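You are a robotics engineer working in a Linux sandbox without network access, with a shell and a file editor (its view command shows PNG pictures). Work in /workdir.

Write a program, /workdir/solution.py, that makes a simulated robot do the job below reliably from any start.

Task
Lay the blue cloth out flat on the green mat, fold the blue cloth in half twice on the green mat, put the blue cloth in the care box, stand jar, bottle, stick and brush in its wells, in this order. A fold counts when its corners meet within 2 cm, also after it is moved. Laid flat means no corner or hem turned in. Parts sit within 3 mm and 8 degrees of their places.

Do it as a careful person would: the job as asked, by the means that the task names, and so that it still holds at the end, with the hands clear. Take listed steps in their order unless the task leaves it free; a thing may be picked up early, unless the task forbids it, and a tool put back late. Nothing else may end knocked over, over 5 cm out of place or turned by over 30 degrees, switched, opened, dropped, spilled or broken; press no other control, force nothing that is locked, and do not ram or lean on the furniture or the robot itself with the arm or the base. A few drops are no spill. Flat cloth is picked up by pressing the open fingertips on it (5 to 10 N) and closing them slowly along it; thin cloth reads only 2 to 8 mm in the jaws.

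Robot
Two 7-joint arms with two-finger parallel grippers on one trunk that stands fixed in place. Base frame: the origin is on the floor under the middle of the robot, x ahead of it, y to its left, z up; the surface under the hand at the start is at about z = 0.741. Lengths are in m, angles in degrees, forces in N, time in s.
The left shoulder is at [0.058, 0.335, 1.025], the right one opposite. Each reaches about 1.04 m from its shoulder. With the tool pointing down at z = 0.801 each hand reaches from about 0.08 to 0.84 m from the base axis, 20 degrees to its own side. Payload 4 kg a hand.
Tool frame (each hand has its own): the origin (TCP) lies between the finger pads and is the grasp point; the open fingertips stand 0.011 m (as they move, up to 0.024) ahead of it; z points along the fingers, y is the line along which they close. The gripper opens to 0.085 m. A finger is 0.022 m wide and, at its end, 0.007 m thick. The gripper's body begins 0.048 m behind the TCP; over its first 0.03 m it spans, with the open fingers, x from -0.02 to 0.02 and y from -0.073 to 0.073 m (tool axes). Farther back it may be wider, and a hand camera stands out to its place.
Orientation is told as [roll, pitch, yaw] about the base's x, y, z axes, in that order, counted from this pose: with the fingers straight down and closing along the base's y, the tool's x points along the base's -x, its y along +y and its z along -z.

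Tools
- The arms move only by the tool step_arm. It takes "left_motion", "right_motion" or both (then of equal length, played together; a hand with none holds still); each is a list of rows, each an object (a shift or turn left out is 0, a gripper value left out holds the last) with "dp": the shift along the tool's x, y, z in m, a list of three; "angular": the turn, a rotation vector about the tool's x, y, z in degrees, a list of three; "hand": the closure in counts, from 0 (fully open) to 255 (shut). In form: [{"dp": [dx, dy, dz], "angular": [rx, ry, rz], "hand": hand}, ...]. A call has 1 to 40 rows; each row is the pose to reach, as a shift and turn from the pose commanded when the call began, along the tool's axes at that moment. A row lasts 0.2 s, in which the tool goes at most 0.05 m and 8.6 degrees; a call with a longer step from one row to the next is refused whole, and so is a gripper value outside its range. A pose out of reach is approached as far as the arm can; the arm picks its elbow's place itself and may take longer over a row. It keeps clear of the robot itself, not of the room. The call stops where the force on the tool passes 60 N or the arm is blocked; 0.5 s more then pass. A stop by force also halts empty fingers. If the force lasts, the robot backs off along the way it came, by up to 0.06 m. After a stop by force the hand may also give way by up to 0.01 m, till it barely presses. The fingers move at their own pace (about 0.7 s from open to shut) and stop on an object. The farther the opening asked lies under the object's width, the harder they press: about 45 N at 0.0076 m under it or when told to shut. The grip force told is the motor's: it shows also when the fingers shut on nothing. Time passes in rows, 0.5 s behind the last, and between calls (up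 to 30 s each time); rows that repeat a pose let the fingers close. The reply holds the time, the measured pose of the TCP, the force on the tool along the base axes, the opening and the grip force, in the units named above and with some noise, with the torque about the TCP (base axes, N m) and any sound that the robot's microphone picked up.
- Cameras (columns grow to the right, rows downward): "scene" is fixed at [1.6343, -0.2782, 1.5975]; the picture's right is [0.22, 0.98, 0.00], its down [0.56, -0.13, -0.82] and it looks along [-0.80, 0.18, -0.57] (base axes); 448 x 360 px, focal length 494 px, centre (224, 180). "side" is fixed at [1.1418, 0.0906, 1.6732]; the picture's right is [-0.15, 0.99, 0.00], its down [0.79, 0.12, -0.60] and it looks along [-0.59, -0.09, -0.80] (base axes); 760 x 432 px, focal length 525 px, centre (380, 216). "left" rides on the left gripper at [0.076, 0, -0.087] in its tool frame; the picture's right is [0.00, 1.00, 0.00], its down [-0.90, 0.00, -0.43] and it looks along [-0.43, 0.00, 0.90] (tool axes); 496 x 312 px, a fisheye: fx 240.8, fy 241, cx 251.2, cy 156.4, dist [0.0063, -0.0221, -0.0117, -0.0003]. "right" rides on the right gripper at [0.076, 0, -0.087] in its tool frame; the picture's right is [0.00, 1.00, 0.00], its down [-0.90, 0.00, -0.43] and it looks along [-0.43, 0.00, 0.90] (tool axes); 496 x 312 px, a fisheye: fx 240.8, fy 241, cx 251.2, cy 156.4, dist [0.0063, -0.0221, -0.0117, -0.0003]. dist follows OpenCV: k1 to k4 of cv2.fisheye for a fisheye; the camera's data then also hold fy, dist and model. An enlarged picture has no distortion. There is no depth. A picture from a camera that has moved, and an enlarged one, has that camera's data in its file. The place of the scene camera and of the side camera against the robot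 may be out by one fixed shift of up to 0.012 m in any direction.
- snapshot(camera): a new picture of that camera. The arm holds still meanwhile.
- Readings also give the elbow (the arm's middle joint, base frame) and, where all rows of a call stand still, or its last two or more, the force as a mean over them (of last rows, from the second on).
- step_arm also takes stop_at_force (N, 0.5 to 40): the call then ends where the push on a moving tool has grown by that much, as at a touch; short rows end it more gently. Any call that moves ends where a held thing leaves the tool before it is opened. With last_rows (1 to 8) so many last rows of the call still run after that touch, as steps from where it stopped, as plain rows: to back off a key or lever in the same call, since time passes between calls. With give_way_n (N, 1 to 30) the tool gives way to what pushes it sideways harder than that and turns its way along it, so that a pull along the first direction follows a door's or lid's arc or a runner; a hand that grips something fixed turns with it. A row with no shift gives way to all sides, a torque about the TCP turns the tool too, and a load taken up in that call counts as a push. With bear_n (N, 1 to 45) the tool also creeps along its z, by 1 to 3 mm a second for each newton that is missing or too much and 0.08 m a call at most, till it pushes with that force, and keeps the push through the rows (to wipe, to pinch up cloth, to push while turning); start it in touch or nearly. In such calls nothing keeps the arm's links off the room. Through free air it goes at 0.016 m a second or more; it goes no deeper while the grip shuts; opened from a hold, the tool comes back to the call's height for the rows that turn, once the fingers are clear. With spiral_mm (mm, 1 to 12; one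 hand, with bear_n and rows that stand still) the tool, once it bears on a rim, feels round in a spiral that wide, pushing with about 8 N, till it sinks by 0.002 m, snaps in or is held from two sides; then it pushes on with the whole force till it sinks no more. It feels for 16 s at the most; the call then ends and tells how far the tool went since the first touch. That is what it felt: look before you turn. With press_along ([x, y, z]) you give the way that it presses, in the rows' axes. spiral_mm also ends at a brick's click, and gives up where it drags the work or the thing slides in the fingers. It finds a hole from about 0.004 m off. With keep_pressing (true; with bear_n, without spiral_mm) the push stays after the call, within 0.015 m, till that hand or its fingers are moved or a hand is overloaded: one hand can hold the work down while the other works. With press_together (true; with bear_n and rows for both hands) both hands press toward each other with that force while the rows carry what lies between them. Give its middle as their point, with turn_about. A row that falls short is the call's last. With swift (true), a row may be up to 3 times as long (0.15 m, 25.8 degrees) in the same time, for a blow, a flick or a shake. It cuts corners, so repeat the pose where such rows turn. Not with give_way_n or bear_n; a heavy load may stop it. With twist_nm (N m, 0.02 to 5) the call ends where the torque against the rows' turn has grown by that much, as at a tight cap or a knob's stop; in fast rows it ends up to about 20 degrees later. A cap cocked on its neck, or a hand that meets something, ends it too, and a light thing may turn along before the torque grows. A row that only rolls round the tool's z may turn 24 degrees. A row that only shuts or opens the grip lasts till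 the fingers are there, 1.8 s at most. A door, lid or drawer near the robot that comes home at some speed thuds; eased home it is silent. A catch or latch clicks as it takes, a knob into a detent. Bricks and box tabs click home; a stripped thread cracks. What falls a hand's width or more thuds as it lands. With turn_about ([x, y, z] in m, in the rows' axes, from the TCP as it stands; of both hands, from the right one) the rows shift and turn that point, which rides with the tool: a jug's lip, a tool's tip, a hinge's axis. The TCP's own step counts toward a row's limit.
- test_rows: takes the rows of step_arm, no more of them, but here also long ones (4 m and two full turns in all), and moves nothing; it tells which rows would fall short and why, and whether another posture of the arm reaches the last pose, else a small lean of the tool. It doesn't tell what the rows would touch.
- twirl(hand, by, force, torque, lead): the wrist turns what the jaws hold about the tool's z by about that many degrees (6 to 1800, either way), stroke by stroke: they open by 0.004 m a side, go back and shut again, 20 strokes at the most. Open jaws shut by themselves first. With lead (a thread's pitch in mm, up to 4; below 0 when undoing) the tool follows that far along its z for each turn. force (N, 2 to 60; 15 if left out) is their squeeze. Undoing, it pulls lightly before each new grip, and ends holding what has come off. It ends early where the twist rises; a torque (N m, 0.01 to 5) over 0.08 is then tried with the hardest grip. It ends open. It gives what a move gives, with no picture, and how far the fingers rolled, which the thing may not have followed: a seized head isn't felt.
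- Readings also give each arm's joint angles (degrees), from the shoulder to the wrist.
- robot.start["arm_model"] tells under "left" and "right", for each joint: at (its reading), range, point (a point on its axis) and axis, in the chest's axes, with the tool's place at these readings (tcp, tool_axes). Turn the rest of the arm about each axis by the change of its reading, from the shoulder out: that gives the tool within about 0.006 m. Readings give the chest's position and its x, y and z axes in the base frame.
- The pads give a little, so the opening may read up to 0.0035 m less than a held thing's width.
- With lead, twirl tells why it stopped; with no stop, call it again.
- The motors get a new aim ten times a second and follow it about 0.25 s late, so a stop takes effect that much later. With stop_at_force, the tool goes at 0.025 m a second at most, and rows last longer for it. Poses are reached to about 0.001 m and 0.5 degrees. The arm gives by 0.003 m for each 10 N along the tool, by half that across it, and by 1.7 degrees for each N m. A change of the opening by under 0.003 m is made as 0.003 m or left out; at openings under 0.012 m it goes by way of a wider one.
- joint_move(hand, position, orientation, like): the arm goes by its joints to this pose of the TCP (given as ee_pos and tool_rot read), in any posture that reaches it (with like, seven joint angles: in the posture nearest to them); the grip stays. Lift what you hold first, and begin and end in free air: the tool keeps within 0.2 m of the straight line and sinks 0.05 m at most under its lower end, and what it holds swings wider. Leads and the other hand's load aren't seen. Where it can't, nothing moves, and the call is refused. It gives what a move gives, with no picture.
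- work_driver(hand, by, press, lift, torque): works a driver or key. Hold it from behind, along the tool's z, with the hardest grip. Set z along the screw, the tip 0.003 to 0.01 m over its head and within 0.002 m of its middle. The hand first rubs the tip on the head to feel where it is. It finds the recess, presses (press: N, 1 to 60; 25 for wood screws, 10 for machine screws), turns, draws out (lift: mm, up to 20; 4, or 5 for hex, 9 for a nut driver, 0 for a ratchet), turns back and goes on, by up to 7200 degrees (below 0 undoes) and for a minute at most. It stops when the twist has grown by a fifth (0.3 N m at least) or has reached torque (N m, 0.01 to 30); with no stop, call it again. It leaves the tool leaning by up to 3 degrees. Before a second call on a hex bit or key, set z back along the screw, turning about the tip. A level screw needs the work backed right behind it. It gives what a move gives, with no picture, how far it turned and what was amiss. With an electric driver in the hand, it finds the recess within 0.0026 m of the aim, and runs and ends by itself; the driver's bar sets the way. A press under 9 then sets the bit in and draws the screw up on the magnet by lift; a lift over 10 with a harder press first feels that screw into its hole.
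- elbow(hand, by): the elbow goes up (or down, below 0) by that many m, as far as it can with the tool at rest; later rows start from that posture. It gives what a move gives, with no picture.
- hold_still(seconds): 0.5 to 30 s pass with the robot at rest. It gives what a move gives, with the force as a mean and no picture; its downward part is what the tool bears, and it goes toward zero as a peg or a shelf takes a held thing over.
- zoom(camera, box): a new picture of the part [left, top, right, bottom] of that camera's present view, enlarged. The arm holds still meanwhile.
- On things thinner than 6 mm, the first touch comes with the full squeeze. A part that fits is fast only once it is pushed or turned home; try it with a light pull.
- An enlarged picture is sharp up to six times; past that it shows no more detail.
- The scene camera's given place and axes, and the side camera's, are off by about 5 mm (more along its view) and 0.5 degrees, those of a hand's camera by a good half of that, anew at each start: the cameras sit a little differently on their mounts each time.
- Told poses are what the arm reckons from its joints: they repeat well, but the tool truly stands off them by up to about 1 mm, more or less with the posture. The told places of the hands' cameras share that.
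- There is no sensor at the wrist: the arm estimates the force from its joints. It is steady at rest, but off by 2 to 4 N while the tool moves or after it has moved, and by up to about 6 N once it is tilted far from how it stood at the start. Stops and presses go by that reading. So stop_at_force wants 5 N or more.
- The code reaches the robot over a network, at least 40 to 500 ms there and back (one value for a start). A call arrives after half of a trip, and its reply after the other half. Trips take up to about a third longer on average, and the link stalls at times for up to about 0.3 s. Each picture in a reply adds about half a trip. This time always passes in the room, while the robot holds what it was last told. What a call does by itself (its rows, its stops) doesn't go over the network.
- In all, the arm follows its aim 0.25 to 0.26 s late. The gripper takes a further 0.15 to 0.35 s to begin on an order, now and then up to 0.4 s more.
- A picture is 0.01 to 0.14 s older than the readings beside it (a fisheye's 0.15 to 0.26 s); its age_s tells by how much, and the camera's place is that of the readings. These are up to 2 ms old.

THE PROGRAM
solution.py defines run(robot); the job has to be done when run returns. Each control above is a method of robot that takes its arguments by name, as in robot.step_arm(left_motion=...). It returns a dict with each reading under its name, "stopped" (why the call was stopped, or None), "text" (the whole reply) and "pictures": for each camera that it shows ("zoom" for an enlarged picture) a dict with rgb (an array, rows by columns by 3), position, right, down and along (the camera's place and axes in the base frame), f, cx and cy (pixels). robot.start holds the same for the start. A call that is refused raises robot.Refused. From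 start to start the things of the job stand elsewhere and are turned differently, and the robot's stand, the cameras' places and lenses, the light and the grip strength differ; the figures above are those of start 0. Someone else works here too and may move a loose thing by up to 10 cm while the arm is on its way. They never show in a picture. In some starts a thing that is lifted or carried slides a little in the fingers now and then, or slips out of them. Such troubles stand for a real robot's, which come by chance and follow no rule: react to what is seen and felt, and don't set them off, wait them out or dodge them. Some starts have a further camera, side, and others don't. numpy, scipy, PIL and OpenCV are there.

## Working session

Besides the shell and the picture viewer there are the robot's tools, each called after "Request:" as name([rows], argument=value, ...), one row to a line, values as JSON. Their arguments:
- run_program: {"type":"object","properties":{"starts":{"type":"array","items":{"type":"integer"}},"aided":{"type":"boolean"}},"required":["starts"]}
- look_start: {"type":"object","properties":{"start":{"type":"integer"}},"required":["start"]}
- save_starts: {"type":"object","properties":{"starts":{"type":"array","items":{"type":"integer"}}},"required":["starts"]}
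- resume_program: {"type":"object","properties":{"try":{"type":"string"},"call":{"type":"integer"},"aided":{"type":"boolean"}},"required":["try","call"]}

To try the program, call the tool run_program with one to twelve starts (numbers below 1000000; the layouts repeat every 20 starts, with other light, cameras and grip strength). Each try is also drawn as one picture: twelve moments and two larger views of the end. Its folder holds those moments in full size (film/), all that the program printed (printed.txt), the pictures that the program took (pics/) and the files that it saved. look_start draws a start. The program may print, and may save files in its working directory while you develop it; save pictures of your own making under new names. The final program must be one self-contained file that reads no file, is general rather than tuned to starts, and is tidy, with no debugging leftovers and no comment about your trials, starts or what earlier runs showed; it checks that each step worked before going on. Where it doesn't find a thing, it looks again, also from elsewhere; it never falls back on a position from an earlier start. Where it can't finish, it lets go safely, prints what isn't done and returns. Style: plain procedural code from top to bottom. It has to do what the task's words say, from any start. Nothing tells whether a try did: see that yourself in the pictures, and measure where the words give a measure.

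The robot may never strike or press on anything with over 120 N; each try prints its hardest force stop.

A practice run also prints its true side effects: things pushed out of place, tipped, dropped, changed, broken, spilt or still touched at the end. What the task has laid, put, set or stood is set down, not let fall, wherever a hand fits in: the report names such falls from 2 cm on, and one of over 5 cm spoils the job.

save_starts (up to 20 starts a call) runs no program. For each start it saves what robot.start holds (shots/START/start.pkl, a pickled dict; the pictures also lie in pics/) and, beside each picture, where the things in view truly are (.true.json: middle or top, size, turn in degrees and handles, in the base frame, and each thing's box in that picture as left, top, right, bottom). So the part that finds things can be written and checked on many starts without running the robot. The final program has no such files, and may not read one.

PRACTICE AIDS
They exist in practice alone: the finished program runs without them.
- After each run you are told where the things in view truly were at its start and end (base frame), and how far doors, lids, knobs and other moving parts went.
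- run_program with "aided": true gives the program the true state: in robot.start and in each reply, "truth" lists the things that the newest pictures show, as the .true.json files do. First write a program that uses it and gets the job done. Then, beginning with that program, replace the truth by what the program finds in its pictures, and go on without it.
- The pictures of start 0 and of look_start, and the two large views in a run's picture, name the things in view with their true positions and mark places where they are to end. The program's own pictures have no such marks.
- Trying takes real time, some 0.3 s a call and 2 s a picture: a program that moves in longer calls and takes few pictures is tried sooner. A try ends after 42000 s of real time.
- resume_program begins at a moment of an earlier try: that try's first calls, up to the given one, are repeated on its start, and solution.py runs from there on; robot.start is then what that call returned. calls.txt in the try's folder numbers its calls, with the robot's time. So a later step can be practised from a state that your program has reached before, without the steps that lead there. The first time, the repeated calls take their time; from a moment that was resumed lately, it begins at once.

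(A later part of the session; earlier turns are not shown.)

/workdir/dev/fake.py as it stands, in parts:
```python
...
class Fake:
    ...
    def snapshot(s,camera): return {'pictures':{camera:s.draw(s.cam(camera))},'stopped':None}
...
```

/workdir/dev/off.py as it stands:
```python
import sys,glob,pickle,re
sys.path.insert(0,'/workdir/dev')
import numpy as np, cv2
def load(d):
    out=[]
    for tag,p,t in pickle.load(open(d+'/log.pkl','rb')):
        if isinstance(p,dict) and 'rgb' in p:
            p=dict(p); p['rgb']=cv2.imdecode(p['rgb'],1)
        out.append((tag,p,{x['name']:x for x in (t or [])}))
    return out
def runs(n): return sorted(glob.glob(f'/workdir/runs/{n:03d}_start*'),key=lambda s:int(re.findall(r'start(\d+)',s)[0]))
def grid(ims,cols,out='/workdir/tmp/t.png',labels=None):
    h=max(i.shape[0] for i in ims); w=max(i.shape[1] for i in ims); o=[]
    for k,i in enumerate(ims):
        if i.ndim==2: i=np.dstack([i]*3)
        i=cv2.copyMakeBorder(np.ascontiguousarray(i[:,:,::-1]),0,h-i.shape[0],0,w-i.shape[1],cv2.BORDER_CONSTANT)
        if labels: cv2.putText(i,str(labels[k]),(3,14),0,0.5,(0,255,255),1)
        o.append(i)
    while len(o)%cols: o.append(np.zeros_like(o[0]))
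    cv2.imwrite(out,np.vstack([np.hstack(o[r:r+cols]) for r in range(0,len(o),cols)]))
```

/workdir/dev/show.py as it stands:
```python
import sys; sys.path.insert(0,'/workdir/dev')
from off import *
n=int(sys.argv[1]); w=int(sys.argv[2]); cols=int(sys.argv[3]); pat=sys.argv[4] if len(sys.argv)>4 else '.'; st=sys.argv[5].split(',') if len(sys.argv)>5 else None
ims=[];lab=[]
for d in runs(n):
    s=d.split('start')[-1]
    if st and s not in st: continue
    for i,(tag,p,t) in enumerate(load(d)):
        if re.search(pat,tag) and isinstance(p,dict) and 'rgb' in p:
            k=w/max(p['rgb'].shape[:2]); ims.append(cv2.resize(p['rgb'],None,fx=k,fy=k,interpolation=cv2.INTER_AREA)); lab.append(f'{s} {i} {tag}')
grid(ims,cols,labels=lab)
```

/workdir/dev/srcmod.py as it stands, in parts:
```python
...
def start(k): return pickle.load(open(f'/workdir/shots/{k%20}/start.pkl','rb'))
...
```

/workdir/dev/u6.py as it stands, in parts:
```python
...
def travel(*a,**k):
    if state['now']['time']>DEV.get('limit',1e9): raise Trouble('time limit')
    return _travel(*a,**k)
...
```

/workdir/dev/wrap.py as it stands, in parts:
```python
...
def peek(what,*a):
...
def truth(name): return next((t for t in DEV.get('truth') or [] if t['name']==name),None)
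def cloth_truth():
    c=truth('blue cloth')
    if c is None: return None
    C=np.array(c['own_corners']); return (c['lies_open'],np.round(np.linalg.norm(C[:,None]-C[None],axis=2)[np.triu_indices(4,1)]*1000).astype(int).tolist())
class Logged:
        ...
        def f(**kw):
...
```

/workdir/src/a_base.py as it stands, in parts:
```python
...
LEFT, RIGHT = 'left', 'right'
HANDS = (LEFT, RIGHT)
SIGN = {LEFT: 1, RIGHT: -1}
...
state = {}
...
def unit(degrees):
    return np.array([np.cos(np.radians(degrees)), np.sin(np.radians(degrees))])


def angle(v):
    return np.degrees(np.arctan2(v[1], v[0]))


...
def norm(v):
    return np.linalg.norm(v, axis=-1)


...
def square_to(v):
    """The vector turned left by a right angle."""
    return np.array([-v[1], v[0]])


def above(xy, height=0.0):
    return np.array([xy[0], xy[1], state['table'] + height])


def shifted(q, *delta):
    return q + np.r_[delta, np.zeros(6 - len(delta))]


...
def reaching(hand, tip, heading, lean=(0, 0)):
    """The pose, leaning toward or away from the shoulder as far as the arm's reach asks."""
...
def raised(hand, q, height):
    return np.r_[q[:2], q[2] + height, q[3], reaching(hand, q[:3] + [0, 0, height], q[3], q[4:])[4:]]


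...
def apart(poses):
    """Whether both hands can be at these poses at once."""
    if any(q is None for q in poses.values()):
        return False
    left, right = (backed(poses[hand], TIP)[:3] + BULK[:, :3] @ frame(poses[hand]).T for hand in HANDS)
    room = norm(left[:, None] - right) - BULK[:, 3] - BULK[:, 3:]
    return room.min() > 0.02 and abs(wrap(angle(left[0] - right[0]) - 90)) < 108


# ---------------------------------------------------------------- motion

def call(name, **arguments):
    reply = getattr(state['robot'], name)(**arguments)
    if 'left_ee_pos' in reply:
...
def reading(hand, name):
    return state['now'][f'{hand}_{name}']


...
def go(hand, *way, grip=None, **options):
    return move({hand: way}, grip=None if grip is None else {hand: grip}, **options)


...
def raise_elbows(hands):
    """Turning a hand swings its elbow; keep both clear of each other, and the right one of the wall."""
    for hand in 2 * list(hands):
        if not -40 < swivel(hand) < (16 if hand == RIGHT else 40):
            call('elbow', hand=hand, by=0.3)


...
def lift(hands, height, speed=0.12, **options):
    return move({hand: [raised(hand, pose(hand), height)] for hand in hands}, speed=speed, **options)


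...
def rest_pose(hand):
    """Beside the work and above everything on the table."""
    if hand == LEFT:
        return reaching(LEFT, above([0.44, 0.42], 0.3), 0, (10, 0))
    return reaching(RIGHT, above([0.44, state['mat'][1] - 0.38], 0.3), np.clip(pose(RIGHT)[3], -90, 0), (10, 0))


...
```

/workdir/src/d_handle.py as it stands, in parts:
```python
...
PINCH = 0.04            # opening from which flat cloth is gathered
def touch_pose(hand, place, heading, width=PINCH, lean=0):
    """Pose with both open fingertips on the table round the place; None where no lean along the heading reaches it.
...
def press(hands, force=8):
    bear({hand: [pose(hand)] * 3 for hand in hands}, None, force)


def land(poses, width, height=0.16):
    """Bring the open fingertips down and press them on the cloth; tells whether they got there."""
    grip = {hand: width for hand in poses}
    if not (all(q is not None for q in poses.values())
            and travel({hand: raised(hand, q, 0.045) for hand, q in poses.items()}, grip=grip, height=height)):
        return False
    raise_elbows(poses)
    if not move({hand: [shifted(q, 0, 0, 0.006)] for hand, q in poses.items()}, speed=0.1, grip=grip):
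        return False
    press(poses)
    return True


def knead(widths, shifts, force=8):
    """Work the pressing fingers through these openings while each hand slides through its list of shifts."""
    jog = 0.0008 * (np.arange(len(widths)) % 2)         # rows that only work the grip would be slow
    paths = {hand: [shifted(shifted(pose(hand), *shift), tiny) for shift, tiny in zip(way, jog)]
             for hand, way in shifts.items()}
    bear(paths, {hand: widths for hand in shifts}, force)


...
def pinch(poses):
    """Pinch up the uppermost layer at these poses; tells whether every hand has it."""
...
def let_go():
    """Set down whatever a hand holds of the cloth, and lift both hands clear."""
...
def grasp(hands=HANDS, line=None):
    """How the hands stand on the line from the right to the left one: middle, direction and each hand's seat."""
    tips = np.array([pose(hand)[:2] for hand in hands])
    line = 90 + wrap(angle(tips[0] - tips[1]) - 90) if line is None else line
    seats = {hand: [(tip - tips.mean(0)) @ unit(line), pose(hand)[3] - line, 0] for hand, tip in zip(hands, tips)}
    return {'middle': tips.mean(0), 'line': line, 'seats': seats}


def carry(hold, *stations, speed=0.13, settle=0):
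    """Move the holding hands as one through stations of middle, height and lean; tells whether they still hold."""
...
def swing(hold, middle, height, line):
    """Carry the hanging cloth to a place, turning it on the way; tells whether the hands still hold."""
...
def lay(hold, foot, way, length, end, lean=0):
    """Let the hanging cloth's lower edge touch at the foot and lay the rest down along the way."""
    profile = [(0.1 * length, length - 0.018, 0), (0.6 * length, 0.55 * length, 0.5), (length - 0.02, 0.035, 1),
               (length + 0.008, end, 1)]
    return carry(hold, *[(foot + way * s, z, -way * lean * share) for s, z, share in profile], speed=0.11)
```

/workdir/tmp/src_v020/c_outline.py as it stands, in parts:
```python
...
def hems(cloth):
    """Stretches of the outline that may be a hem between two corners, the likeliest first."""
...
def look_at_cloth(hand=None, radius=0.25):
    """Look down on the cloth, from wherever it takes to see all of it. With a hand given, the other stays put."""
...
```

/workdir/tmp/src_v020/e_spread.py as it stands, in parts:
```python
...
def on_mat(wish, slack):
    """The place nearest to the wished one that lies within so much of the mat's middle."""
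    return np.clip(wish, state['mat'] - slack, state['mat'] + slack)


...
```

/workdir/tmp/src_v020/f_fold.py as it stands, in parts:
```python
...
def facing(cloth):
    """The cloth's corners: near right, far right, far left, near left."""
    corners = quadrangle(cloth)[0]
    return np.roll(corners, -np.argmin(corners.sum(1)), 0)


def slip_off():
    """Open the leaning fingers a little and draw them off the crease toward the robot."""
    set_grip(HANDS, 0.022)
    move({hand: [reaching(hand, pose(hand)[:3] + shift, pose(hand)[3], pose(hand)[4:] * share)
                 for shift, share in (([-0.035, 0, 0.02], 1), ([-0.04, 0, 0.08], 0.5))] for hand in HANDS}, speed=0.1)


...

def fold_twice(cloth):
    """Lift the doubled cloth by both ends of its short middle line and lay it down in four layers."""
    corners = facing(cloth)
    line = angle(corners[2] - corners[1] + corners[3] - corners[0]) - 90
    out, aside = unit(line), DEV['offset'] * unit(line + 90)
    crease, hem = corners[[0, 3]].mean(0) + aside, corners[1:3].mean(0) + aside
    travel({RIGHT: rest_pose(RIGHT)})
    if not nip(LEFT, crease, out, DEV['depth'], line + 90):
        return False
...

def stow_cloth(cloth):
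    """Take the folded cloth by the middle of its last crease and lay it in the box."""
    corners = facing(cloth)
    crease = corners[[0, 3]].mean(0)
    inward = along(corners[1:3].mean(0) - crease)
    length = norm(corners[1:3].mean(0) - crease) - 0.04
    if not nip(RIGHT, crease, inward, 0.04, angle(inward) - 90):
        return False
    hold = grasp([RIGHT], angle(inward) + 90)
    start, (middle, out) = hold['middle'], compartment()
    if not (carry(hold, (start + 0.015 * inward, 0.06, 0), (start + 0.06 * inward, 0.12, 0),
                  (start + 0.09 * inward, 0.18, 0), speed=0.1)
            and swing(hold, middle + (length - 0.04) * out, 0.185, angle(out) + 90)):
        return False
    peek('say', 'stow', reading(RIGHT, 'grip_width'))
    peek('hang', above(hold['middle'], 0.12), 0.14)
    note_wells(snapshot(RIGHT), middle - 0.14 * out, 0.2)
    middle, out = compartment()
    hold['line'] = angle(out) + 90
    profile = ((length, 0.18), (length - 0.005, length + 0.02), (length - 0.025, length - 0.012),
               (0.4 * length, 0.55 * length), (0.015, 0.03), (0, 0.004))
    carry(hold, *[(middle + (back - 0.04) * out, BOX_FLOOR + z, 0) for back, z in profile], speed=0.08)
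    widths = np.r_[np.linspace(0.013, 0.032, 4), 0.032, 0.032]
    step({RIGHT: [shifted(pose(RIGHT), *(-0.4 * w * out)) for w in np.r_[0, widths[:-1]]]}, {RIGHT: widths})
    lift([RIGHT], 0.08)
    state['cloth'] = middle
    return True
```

View /workdir/tmp/t.png

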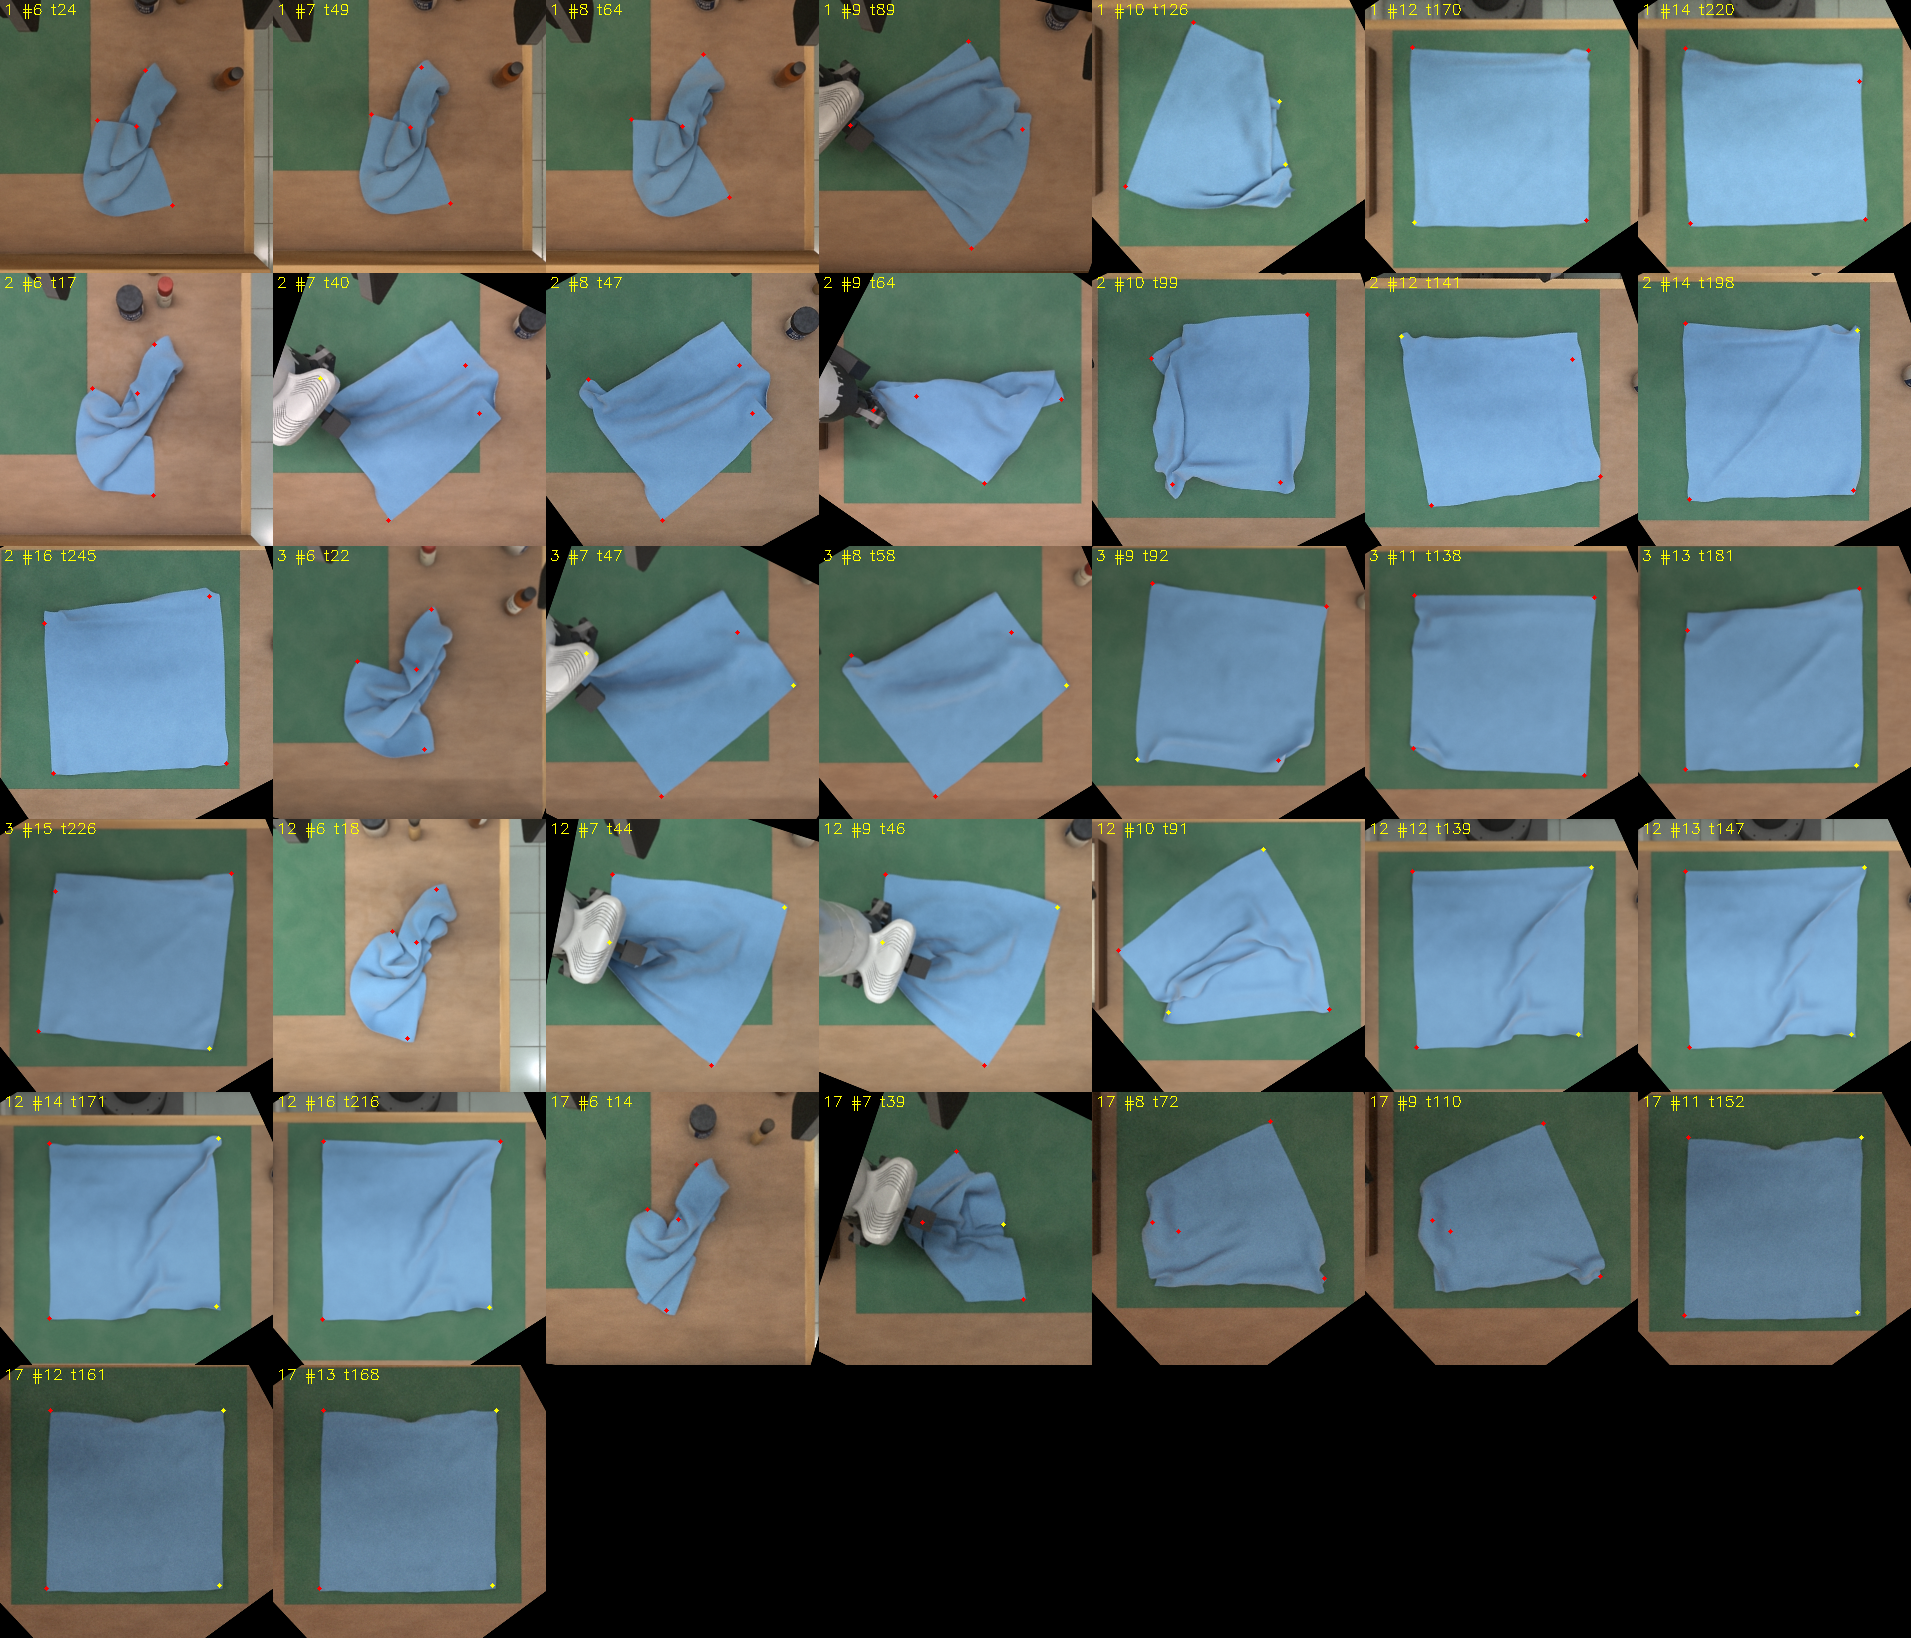

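```bash
cd /workdir && cat > tmp/v1.py <<'E'
import sys; sys.path.insert(0,'/workdir/dev')
from off import *
ims=[];lab=[]
for d in runs(23):
    s=d.split('start')[-1]
    for i,(tag,p,t) in enumerate(load(d)):
        if tag=='laid' and p['cam']=='side' and s in('1','2','3','17','12'):
            im=p['rgb']; h=im.shape[0]; im=im[int(h*.3):int(h*.75)]
            k=620/im.shape[1]; ims.append(cv2.resize(im,None,fx=k,fy=k,interpolation=cv2.INTER_AREA)); lab.append(f'{s} {i} {tag}')
grid(ims,3,labels=lab)
E
python3 tmp/v1.py; python3 -c "
from PIL import Image; print(Image.open('tmp/t.png').size)"
```

```text
(1860, 954)
```

View /workdir/tmp/t.png

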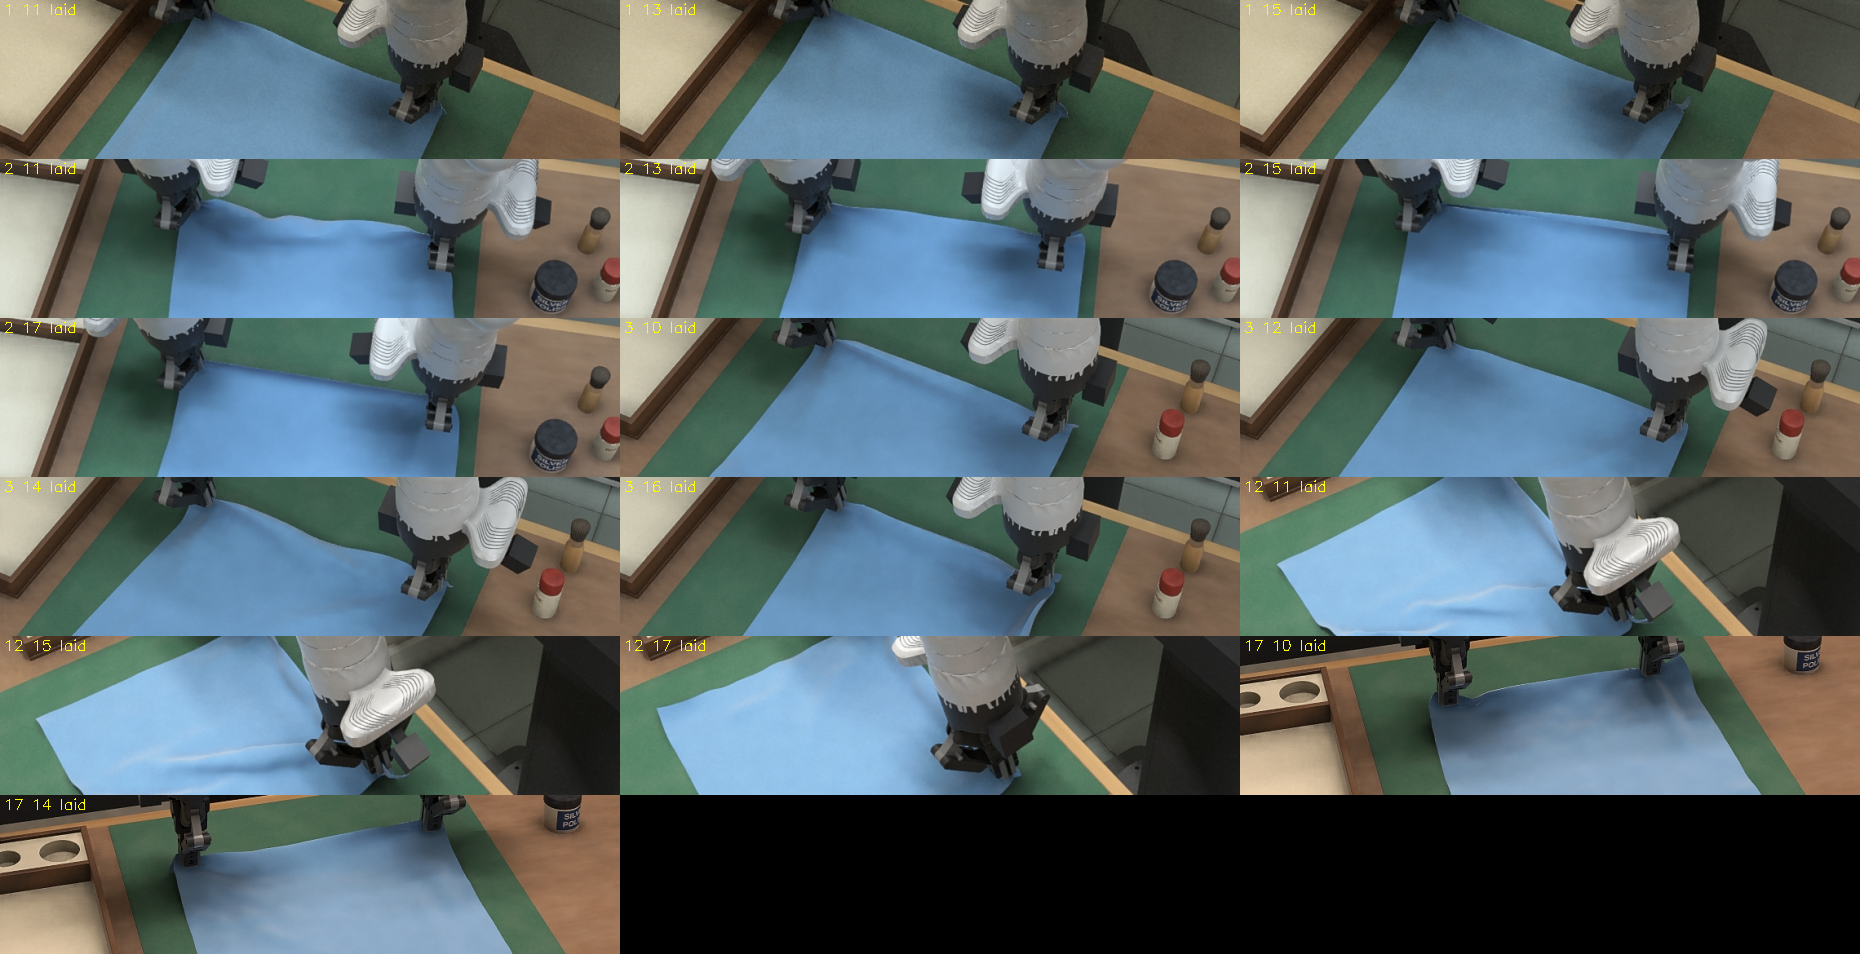

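```bash
cd /workdir && cat > tmp/v2.py <<'E'
import sys,re; sys.path.insert(0,'/workdir/dev')
from off import *
for d in runs(23):
    s=d.split('start')[-1]; L=load(d); steps={int(l.split()[0]):l for l in open(d+'/steps.txt')}
    for i,(tag,p,t) in enumerate(L):
        if tag=='laid' and p['cam']=='side':
            l=steps.get(p['n']) or steps[p['n']-1]; tips=[np.array(eval(x)) for x in re.findall(r'[LR](\[.*?\])',l)]
            C=np.array(t['blue cloth']['own_corners']); out=[]
            N=np.array(L[i+1][2]['blue cloth']['own_corners']) if i+1<len(L) else C
            for h,P in enumerate(tips):
                k=np.argmin(np.linalg.norm(C[:,:2]-P[:2],axis=1)); f=lambda v:np.round(v*1000).astype(int).tolist()
                out.append((f((C[k]-P+[0.005,0,0.0235])*[1,1-2*h,1]),f((N[k]-P+[0.005,0,0.0235])[:2]*[1,1-2*h])))
            print(s,i,out,L[i+1][2]['blue cloth']['lies_open'] if i+1<len(L) else '')
E
python3 tmp/v2.py
```

```text
0 10 [([-18, 13, -13], [-59, 18]), ([-15, 6, -10], [-50, 9])] 0.93
0 12 [([-13, 15, -11], [-49, 19]), ([-11, 16, -10], [-47, 17])] 0.99
1 11 [([0, 22, -7], [-43, 21]), ([-10, 8, -13], [-49, 10])] 0.95
1 13 [([0, 24, -12], [13, 17]), ([-13, 9, -12], [-45, 8])] 0.91
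1 15 [([-19, 23, 4], [-19, 23]), ([-11, 6, -13], [-11, 6])] 
2 11 [([24, -7, -8], [-3, -2]), ([5, 25, -8], [-42, 25])] 0.88
2 13 [([-8, 34, -2], [-43, 34]), ([-11, 11, -13], [-55, 13])] 0.92
2 15 [([-8, -1, -20], [-47, -8]), ([-8, 22, -5], [1, 21])] 0.94
2 17 [([10, -12, -21], [10, -12]), ([-10, 7, -13], [-10, 7])] 
3 10 [([-15, 22, -10], [-46, 23]), ([-9, 13, -9], [-49, 15])] 0.96
3 12 [([-12, 14, -11], [-51, 15]), ([0, 20, -14], [22, 10])] 0.91
3 14 [([-11, 19, -11], [-47, 20]), ([19, 11, -20], [-16, 12])] 0.92
3 16 [([-17, -6, -20], [-17, -6]), ([-13, 10, -8], [-13, 10])] 
4 9 [([-13, 13, -12], [-51, 12]), ([-26, 45, 5], [-41, 61])] 0.98
7 9 [([-7, 16, -15], [-47, 20]), ([-12, 18, -10], [-48, 17])] 0.99
9 9 [([-12, 16, -13], [-52, 20]), ([5, 19, 11], [-30, 3])] 0.79
9 11 [([-13, 6, -9], [-49, 8]), ([-13, 25, -6], [-44, 27])] 1.0
10 10 [([-13, 18, -11], [-47, 21]), ([-15, 2, -3], [-47, 9])] 0.98
12 11 [([-19, 23, -5], [-55, 28]), ([-11, 10, -11], [-48, 8])] 0.92
12 15 [([-19, 23, -3], [-50, 35]), ([-12, 11, -10], [-50, 13])] 0.94
12 17 [([-19, 1, -21], [-19, 1]), ([-10, 13, -9], [-10, 13])] 
15 10 [([5, -21, -20], [-34, -8]), ([-11, 12, -12], [-50, 15])] 0.93
15 12 [([-10, 23, -9], [-54, 23]), ([-13, 11, -9], [-52, 14])] 0.98
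17 10 [([-20, 39, -3], [-53, 52]), ([-11, 21, -8], [-52, 21])] 0.96
17 14 [([-10, 9, -12], [-10, 9]), ([-5, 23, -12], [-5, 23])] 
18 9 [([-10, 21, -11], [-46, 22]), ([-9, 18, -11], [-46, 17])] 1.0
```

```bash
cd /workdir
for s in 7 18 0 4; do grep -n -E "zoom" runs/023_start$s/steps.txt | head -0; python3 - <<E
import sys; sys.path.insert(0,'/workdir/dev')
from off import *
for i,(tag,p,t) in enumerate(load('/workdir/runs/023_start$s')):
    if 'look_at_cloth' in tag and 0.45<t['blue cloth']['lies_open']<0.55: print($s,i,tag,p['n'],p['time'],p['state']['mat'],t['blue cloth']['own_corners'])
E
done; sed -n 60,68p runs/023_start7/calls.txt | cut -c1-120; cat dev/mk.sh; cat dev/srcmod.py
```

```text
7 11 cloth_part/look_at_cloth 64 135.8 [ 0.60999664 -0.05013736] [[0.654, -0.238, 0.742], [0.655, 0.081, 0.742], [0.654, 0.075, 0.743], [0.65, -0.235, 0.747]]
18 11 cloth_part/look_at_cloth 65 137.9 [ 0.5597731  -0.10009693] [[0.656, -0.239, 0.742], [0.655, 0.08, 0.743], [0.655, 0.078, 0.746], [0.653, -0.236, 0.743]]
0 14 cloth_part/look_at_cloth 86 192.7 [ 6.10719966e-01 -5.56601314e-04] [[0.654, 0.125, 0.743], [0.651, -0.186, 0.743], [0.655, -0.194, 0.742], [0.654, 0.124, 0.742]]
4 11 cloth_part/look_at_cloth 66 134.2 [ 0.60979274 -0.09919212] [[0.654, -0.24, 0.742], [0.655, 0.076, 0.742], [0.654, 0.077, 0.748], [0.65, -0.234, 0.745]]
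60 128.9 s step_arm
61 130.3 s step_arm
62 132.5 s step_arm
63 135.8 s step_arm
64 135.8 s zoom
65 138.7 s step_arm
66 142.2 s step_arm
67 143.5 s step_arm
68 144.7 s step_arm
#!/bin/bash
# dev/mk.sh devfile : practice build
cd /workdir; cat src/*.py dev/wrap.py $1 > solution.py; python3 -m py_compile solution.py && wc -l solution.py; date
# exec all src files into the caller's namespace
import glob,sys
sys.path.insert(0,'/workdir/dev')
def peek(*a): pass
for _f in sorted(glob.glob('/workdir/src/*.py')): exec(compile(open(_f).read(),_f,'exec'))
import off,pickle
def start(k): return pickle.load(open(f'/workdir/shots/{k%20}/start.pkl','rb'))
def shot_truth(k):
    import json
    return {t['name']:t for t in json.load(open(f'/workdir/shots/{k%20}/pics/000_scene.true.json'))['things']}
def fixed(p):
    state.update(p['state'])
    if 'balance' in p['state'] and 'mount' in p: p=dict(p,rgb=(p['rgb']*p['state']['balance'][p['cam']]).astype(np.float32))
    return without_fingers(corrected(p,p['mount']),p['tcp'],p['width']) if 'mount' in p else p
```

```bash
cd /workdir && cat > dev/mkres.py <<'E'
# python3 dev/mkres.py RUN:START:CALL ... -> dev/saved.py with resume(robot)
import sys; sys.path.insert(0,'/workdir/dev')
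from off import *
S={}
def plain(v): return {k:plain(x) for k,x in v.items()} if isinstance(v,dict) else np.round(v,6).tolist() if isinstance(v,(np.ndarray,np.floating)) else v
for a in sys.argv[1:]:
    r,s,c=a.split(':')[:3]; d=f'/workdir/runs/{int(r):03d}_start{s}'
    p=[p for tag,p,t in load(d) if isinstance(p,dict) and p.get('n',1e9)<=int(a.split(':')[-1])][-1]
    t=[float(l.split()[1]) for l in open(d+'/calls.txt') if l.split()[0]==c][0]
    S[t]=plain({k:v for k,v in p['state'].items() if k in('table','chest','mount','balance','mat','mat size','cloth','wells')})
open('/workdir/dev/saved.py','w').write(f'''SAVED={S}
def resume(robot):
    robot=Logged(robot); s=SAVED[min(SAVED,key=lambda t:abs(t-robot.start['time']))]
    arr=lambda v:{{k:arr(x) for k,x in v.items()}} if isinstance(v,dict) else np.array(v) if isinstance(v,list) else v
    state.update(arr(s),robot=robot,now=robot.start,things={{}},done=[])
    DEV['pics']={{c:robot.r.snapshot(camera=c)['pictures'][c] for c in ('scene',*HANDS)}}
    state['lens']={{h:DEV['pics'][h] for h in HANDS}}; DEV['n']=3
def guarded(f,*a):
    try: return f(*a)
    except Exception as e:
        import traceback; print(f.__name__,state['now']['time'],traceback.format_exc()[-350:] if not isinstance(e,Trouble) else e); return None
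def corners_mm():
    return np.round(np.array(truth('blue cloth')['own_corners'])*1000).astype(int).tolist()
''')
E
python3 dev/mkres.py 23:7:64 23:18:65 23:0:86 23:4:66
cat > dev/x1.py <<'E'
def trial(hand,place,heading,w,F):
    q=touch_pose(hand,place,heading,w); travel({hand:raised(hand,q,0.045)},grip={hand:w},height=0.06); raise_elbows([hand])
    go(hand,shifted(q,0,0,0.006),speed=0.1); press([hand],F); press([hand],F)
    widths=np.r_[np.linspace(w,0.013,int(w/0.006))[1:],0,0,0,0,0]
    knead(widths,{hand:np.zeros((len(widths),2))},F); w0=reading(hand,'grip_width')
    lift([hand],0.035); print(w,F,w0,reading(hand,'grip_width')); peek(f'w{w} F{F}',above(place,0.01),0.1)
    go(hand,np.r_[above(place,0.004),q[3:]],speed=0.1); press([hand],6)
    widths=np.r_[np.linspace(0.013,w,6),w,w]; knead(widths,{hand:np.zeros((len(widths),2))},6); lift([hand],0.06)
def run(robot):
    resume(robot); c=look_at_cloth(None,0.21); C=facing(c); hem=C[1:3].mean(0)-[0.017,0]
    trial(RIGHT,hem-[0,0.08],0,0.08,8)
    trial(RIGHT,hem+[0,0.08],0,0.04,25)
    trial(RIGHT,C[:2].mean(0)+[0,0.017],-90,0.08,25)
    travel({RIGHT:rest_pose(RIGHT)})
    trial(LEFT,C[2:].mean(0)-[0,0.017],90,0.06,40)
E
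cat dev/saved.py dev/x1.py > tmp/x.py; bash dev/mk.sh tmp/x.py
```

```text
1531 solution.py
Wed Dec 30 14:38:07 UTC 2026
```

Request:
resume_program(try="023_start18", call=65, aided=true)

```text
start 18: the program ran to its end; ended at 235 s after 51 calls; force stops 0; side effects: none; picture: runs/024_start18/film.png
truly, at the start (base frame, m): blue cloth middle [0.674, 0.253, 0.756], its own corners [[0.553, 0.274, 0.741], [0.65, 0.244, 0.741], [0.796, 0.306, 0.741], [0.668, 0.153, 0.741]], 27% lying open; green mat top [0.56, -0.1, 0.741], turned -90.0 degrees; care box top [0.565, -0.445, 0.746], turned -90.0 degrees; polish jar middle [0.523, 0.321, 0.763], turned 146.0 degrees; dip bottle middle [0.53, 0.16, 0.777], turned 143.0 degrees; rouge stick middle [0.449, 0.273, 0.769], turned 174.0 degrees; dusting brush middle [0.38, 0.194, 0.777], turned -115.0 degrees; walnut care box middle [0.53, -0.445, 0.755], turned -90.0 degrees
truly, at the end (base frame, m): blue cloth middle [0.593, -0.079, 0.745], its own corners [[0.648, -0.235, 0.742], [0.663, 0.078, 0.744], [0.697, 0.051, 0.742], [0.649, -0.232, 0.743]], 48% lying open; green mat top [0.56, -0.1, 0.741], turned -90.0 degrees; care box top [0.565, -0.445, 0.746], turned -90.0 degrees; polish jar middle [0.523, 0.321, 0.763], turned 146.0 degrees; dip bottle middle [0.53, 0.16, 0.777], turned 143.0 degrees; rouge stick middle [0.449, 0.273, 0.769], turned 174.0 degrees; dusting brush middle [0.38, 0.194, 0.777], turned -115.0 degrees; walnut care box middle [0.53, -0.445, 0.755], turned -90.0 degrees
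0.08 8 0.0019 0.0019
0.04 25 0.0056 0.0015
0.08 25 0.0067 0.0022
0.06 40 0.003 0.0022
```

```bash
cd /workdir; python3 dev/show.py 24 400 4 "^w"
```

```text
(no output)
```

View /workdir/tmp/t.png

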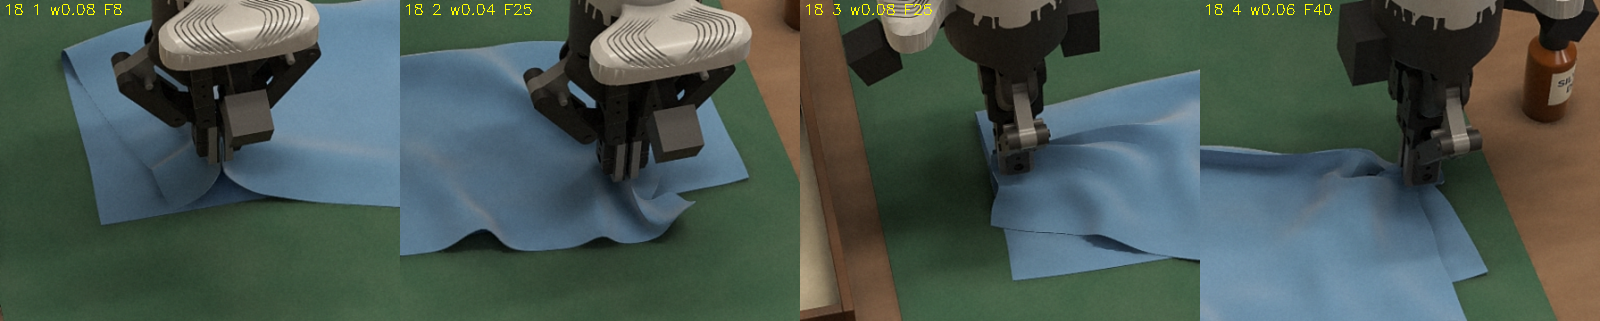

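```bash
cd /workdir
python3 - <<'E'
p='/workdir/src/f_fold.py'; s=open(p).read()
a=s.index('def fold_twice'); b=s.index('def stow_cloth')
s=s[:a]+'''def bare_hem(hem, out):
    """Ruck the upper layer back from this point of the open hems, so that the lower one shows."""
    width, back = 0.06, DEV['back']
    if not land({RIGHT: touch_pose(RIGHT, hem - (width / 2 + 0.018) * out, angle(out) + 90, width)}, width):
        return False
    widths = np.r_[np.linspace(width, width - back, 6)[1:], [width - back] * 3]
    knead(widths, {RIGHT: np.outer((width - np.r_[width, widths[:-1]]) / 2, -out)}, 6)
    return lift([RIGHT], 0.05)


def fold_twice(cloth):
    """Lift the doubled cloth by both ends of its short middle line and lay it down in four layers."""
    corners = facing(cloth)
    line = angle(corners[2] - corners[1] + corners[3] - corners[0]) - 90
    out, crease, hem = unit(line), corners[[0, 3]].mean(0), corners[1:3].mean(0)
    travel({LEFT: rest_pose(LEFT)})
    if not bare_hem(hem, out):
        return False
    peek('bared', above(hem), 0.1)
    outline = look_at_cloth(RIGHT, 0.21)['outline']
    hem = hem + out * ((outline[np.argsort(norm(outline - hem))[:8]] - hem) @ out).mean()
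    aside = DEV['offset'] * square_to(out)
    poses = {LEFT: touch_pose(LEFT, crease + aside + DEV['inset'] * out, line + 180, lean=DEV['lean']),
             RIGHT: touch_pose(RIGHT, hem + aside - DEV['overlap'] * out, line)}
    if not pinch(poses):
        return False
    peek('pinched', above(hem, 0.02), 0.1)
    hold = grasp()
    half = np.mean([norm(corners[2] - corners[1]), norm(corners[3] - corners[0])]) / 2
    spot = on_mat([0.57, -0.08], 0.11)
    foot, length = spot + [half / 2, 0], half - PINCH / 2
    state['cloth'] = spot
    for hand in HANDS:
        hold['seats'][hand][2] = -SIGN[hand] * 8
    if not carry(hold, (hold['middle'], length + 0.035, 0), speed=0.1):
        return False
    peek('lifted', above(hem, 0.08), 0.13)
    if not swing(hold, foot + [0.03, 0], length + 0.03, 90):
        return False
    peek('hang', above(foot, 0.08), 0.13)
    if not lay(hold, foot, unit(180), length, 0.018, lean=32):
        return False
    peek('laid', above(spot), 0.13)
    slip_off()
    return True


'''+s[b:]
open(p,'w').write(s)
p='/workdir/src/d_handle.py'; s=open(p).read()
old=s[s.index("    grip = {hand: width for hand in poses}\n    if not (all"):s.index("    raise_elbows(poses)\n")]
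new='''    if any(q is None for q in poses.values()):
        return False
    grip, hovers = {hand: width for hand in poses}, {hand: raised(hand, q, 0.045) for hand, q in poses.items()}
    nearer = min(poses, key=lambda hand: poses[hand][0])
    if np.ptp([q[0] for q in poses.values()]) > 0.1:
        other = LEFT if nearer == RIGHT else RIGHT
        aside = reaching(other, above(poses[other][:2] + [0, 0.25 * SIGN[other]], 0.2), poses[other][3])
        travel({nearer: hovers[nearer], other: aside}, grip=grip)
    if not travel(hovers, grip=grip):
        return False
'''
s=s.replace(old,new).replace("def land(poses, width, height=0.16):","def land(poses, width):")
open(p,'w').write(s)
E
cat > dev/x2.py <<'E'
def run(robot):
    resume(robot); DEV.update(back=0.03,offset=0.0,inset=0.013,overlap=0.004,lean=10)
    c=look_at_cloth(None,0.21); ok=guarded(fold_twice,c); let_go(); c=look_at_cloth(None,0.15); peek('quarter',above(state['cloth']),0.13); print(ok,cloth_truth(),corners_mm())
E
cat dev/saved.py dev/x2.py > tmp/x.py; bash dev/mk.sh tmp/x.py; grep -n "def run\|def main\|resume" dev/fake.py | head; sed -n 1,200p dev/fake.py | wc -l
```

```text
1536 solution.py
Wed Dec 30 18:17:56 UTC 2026
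90
```

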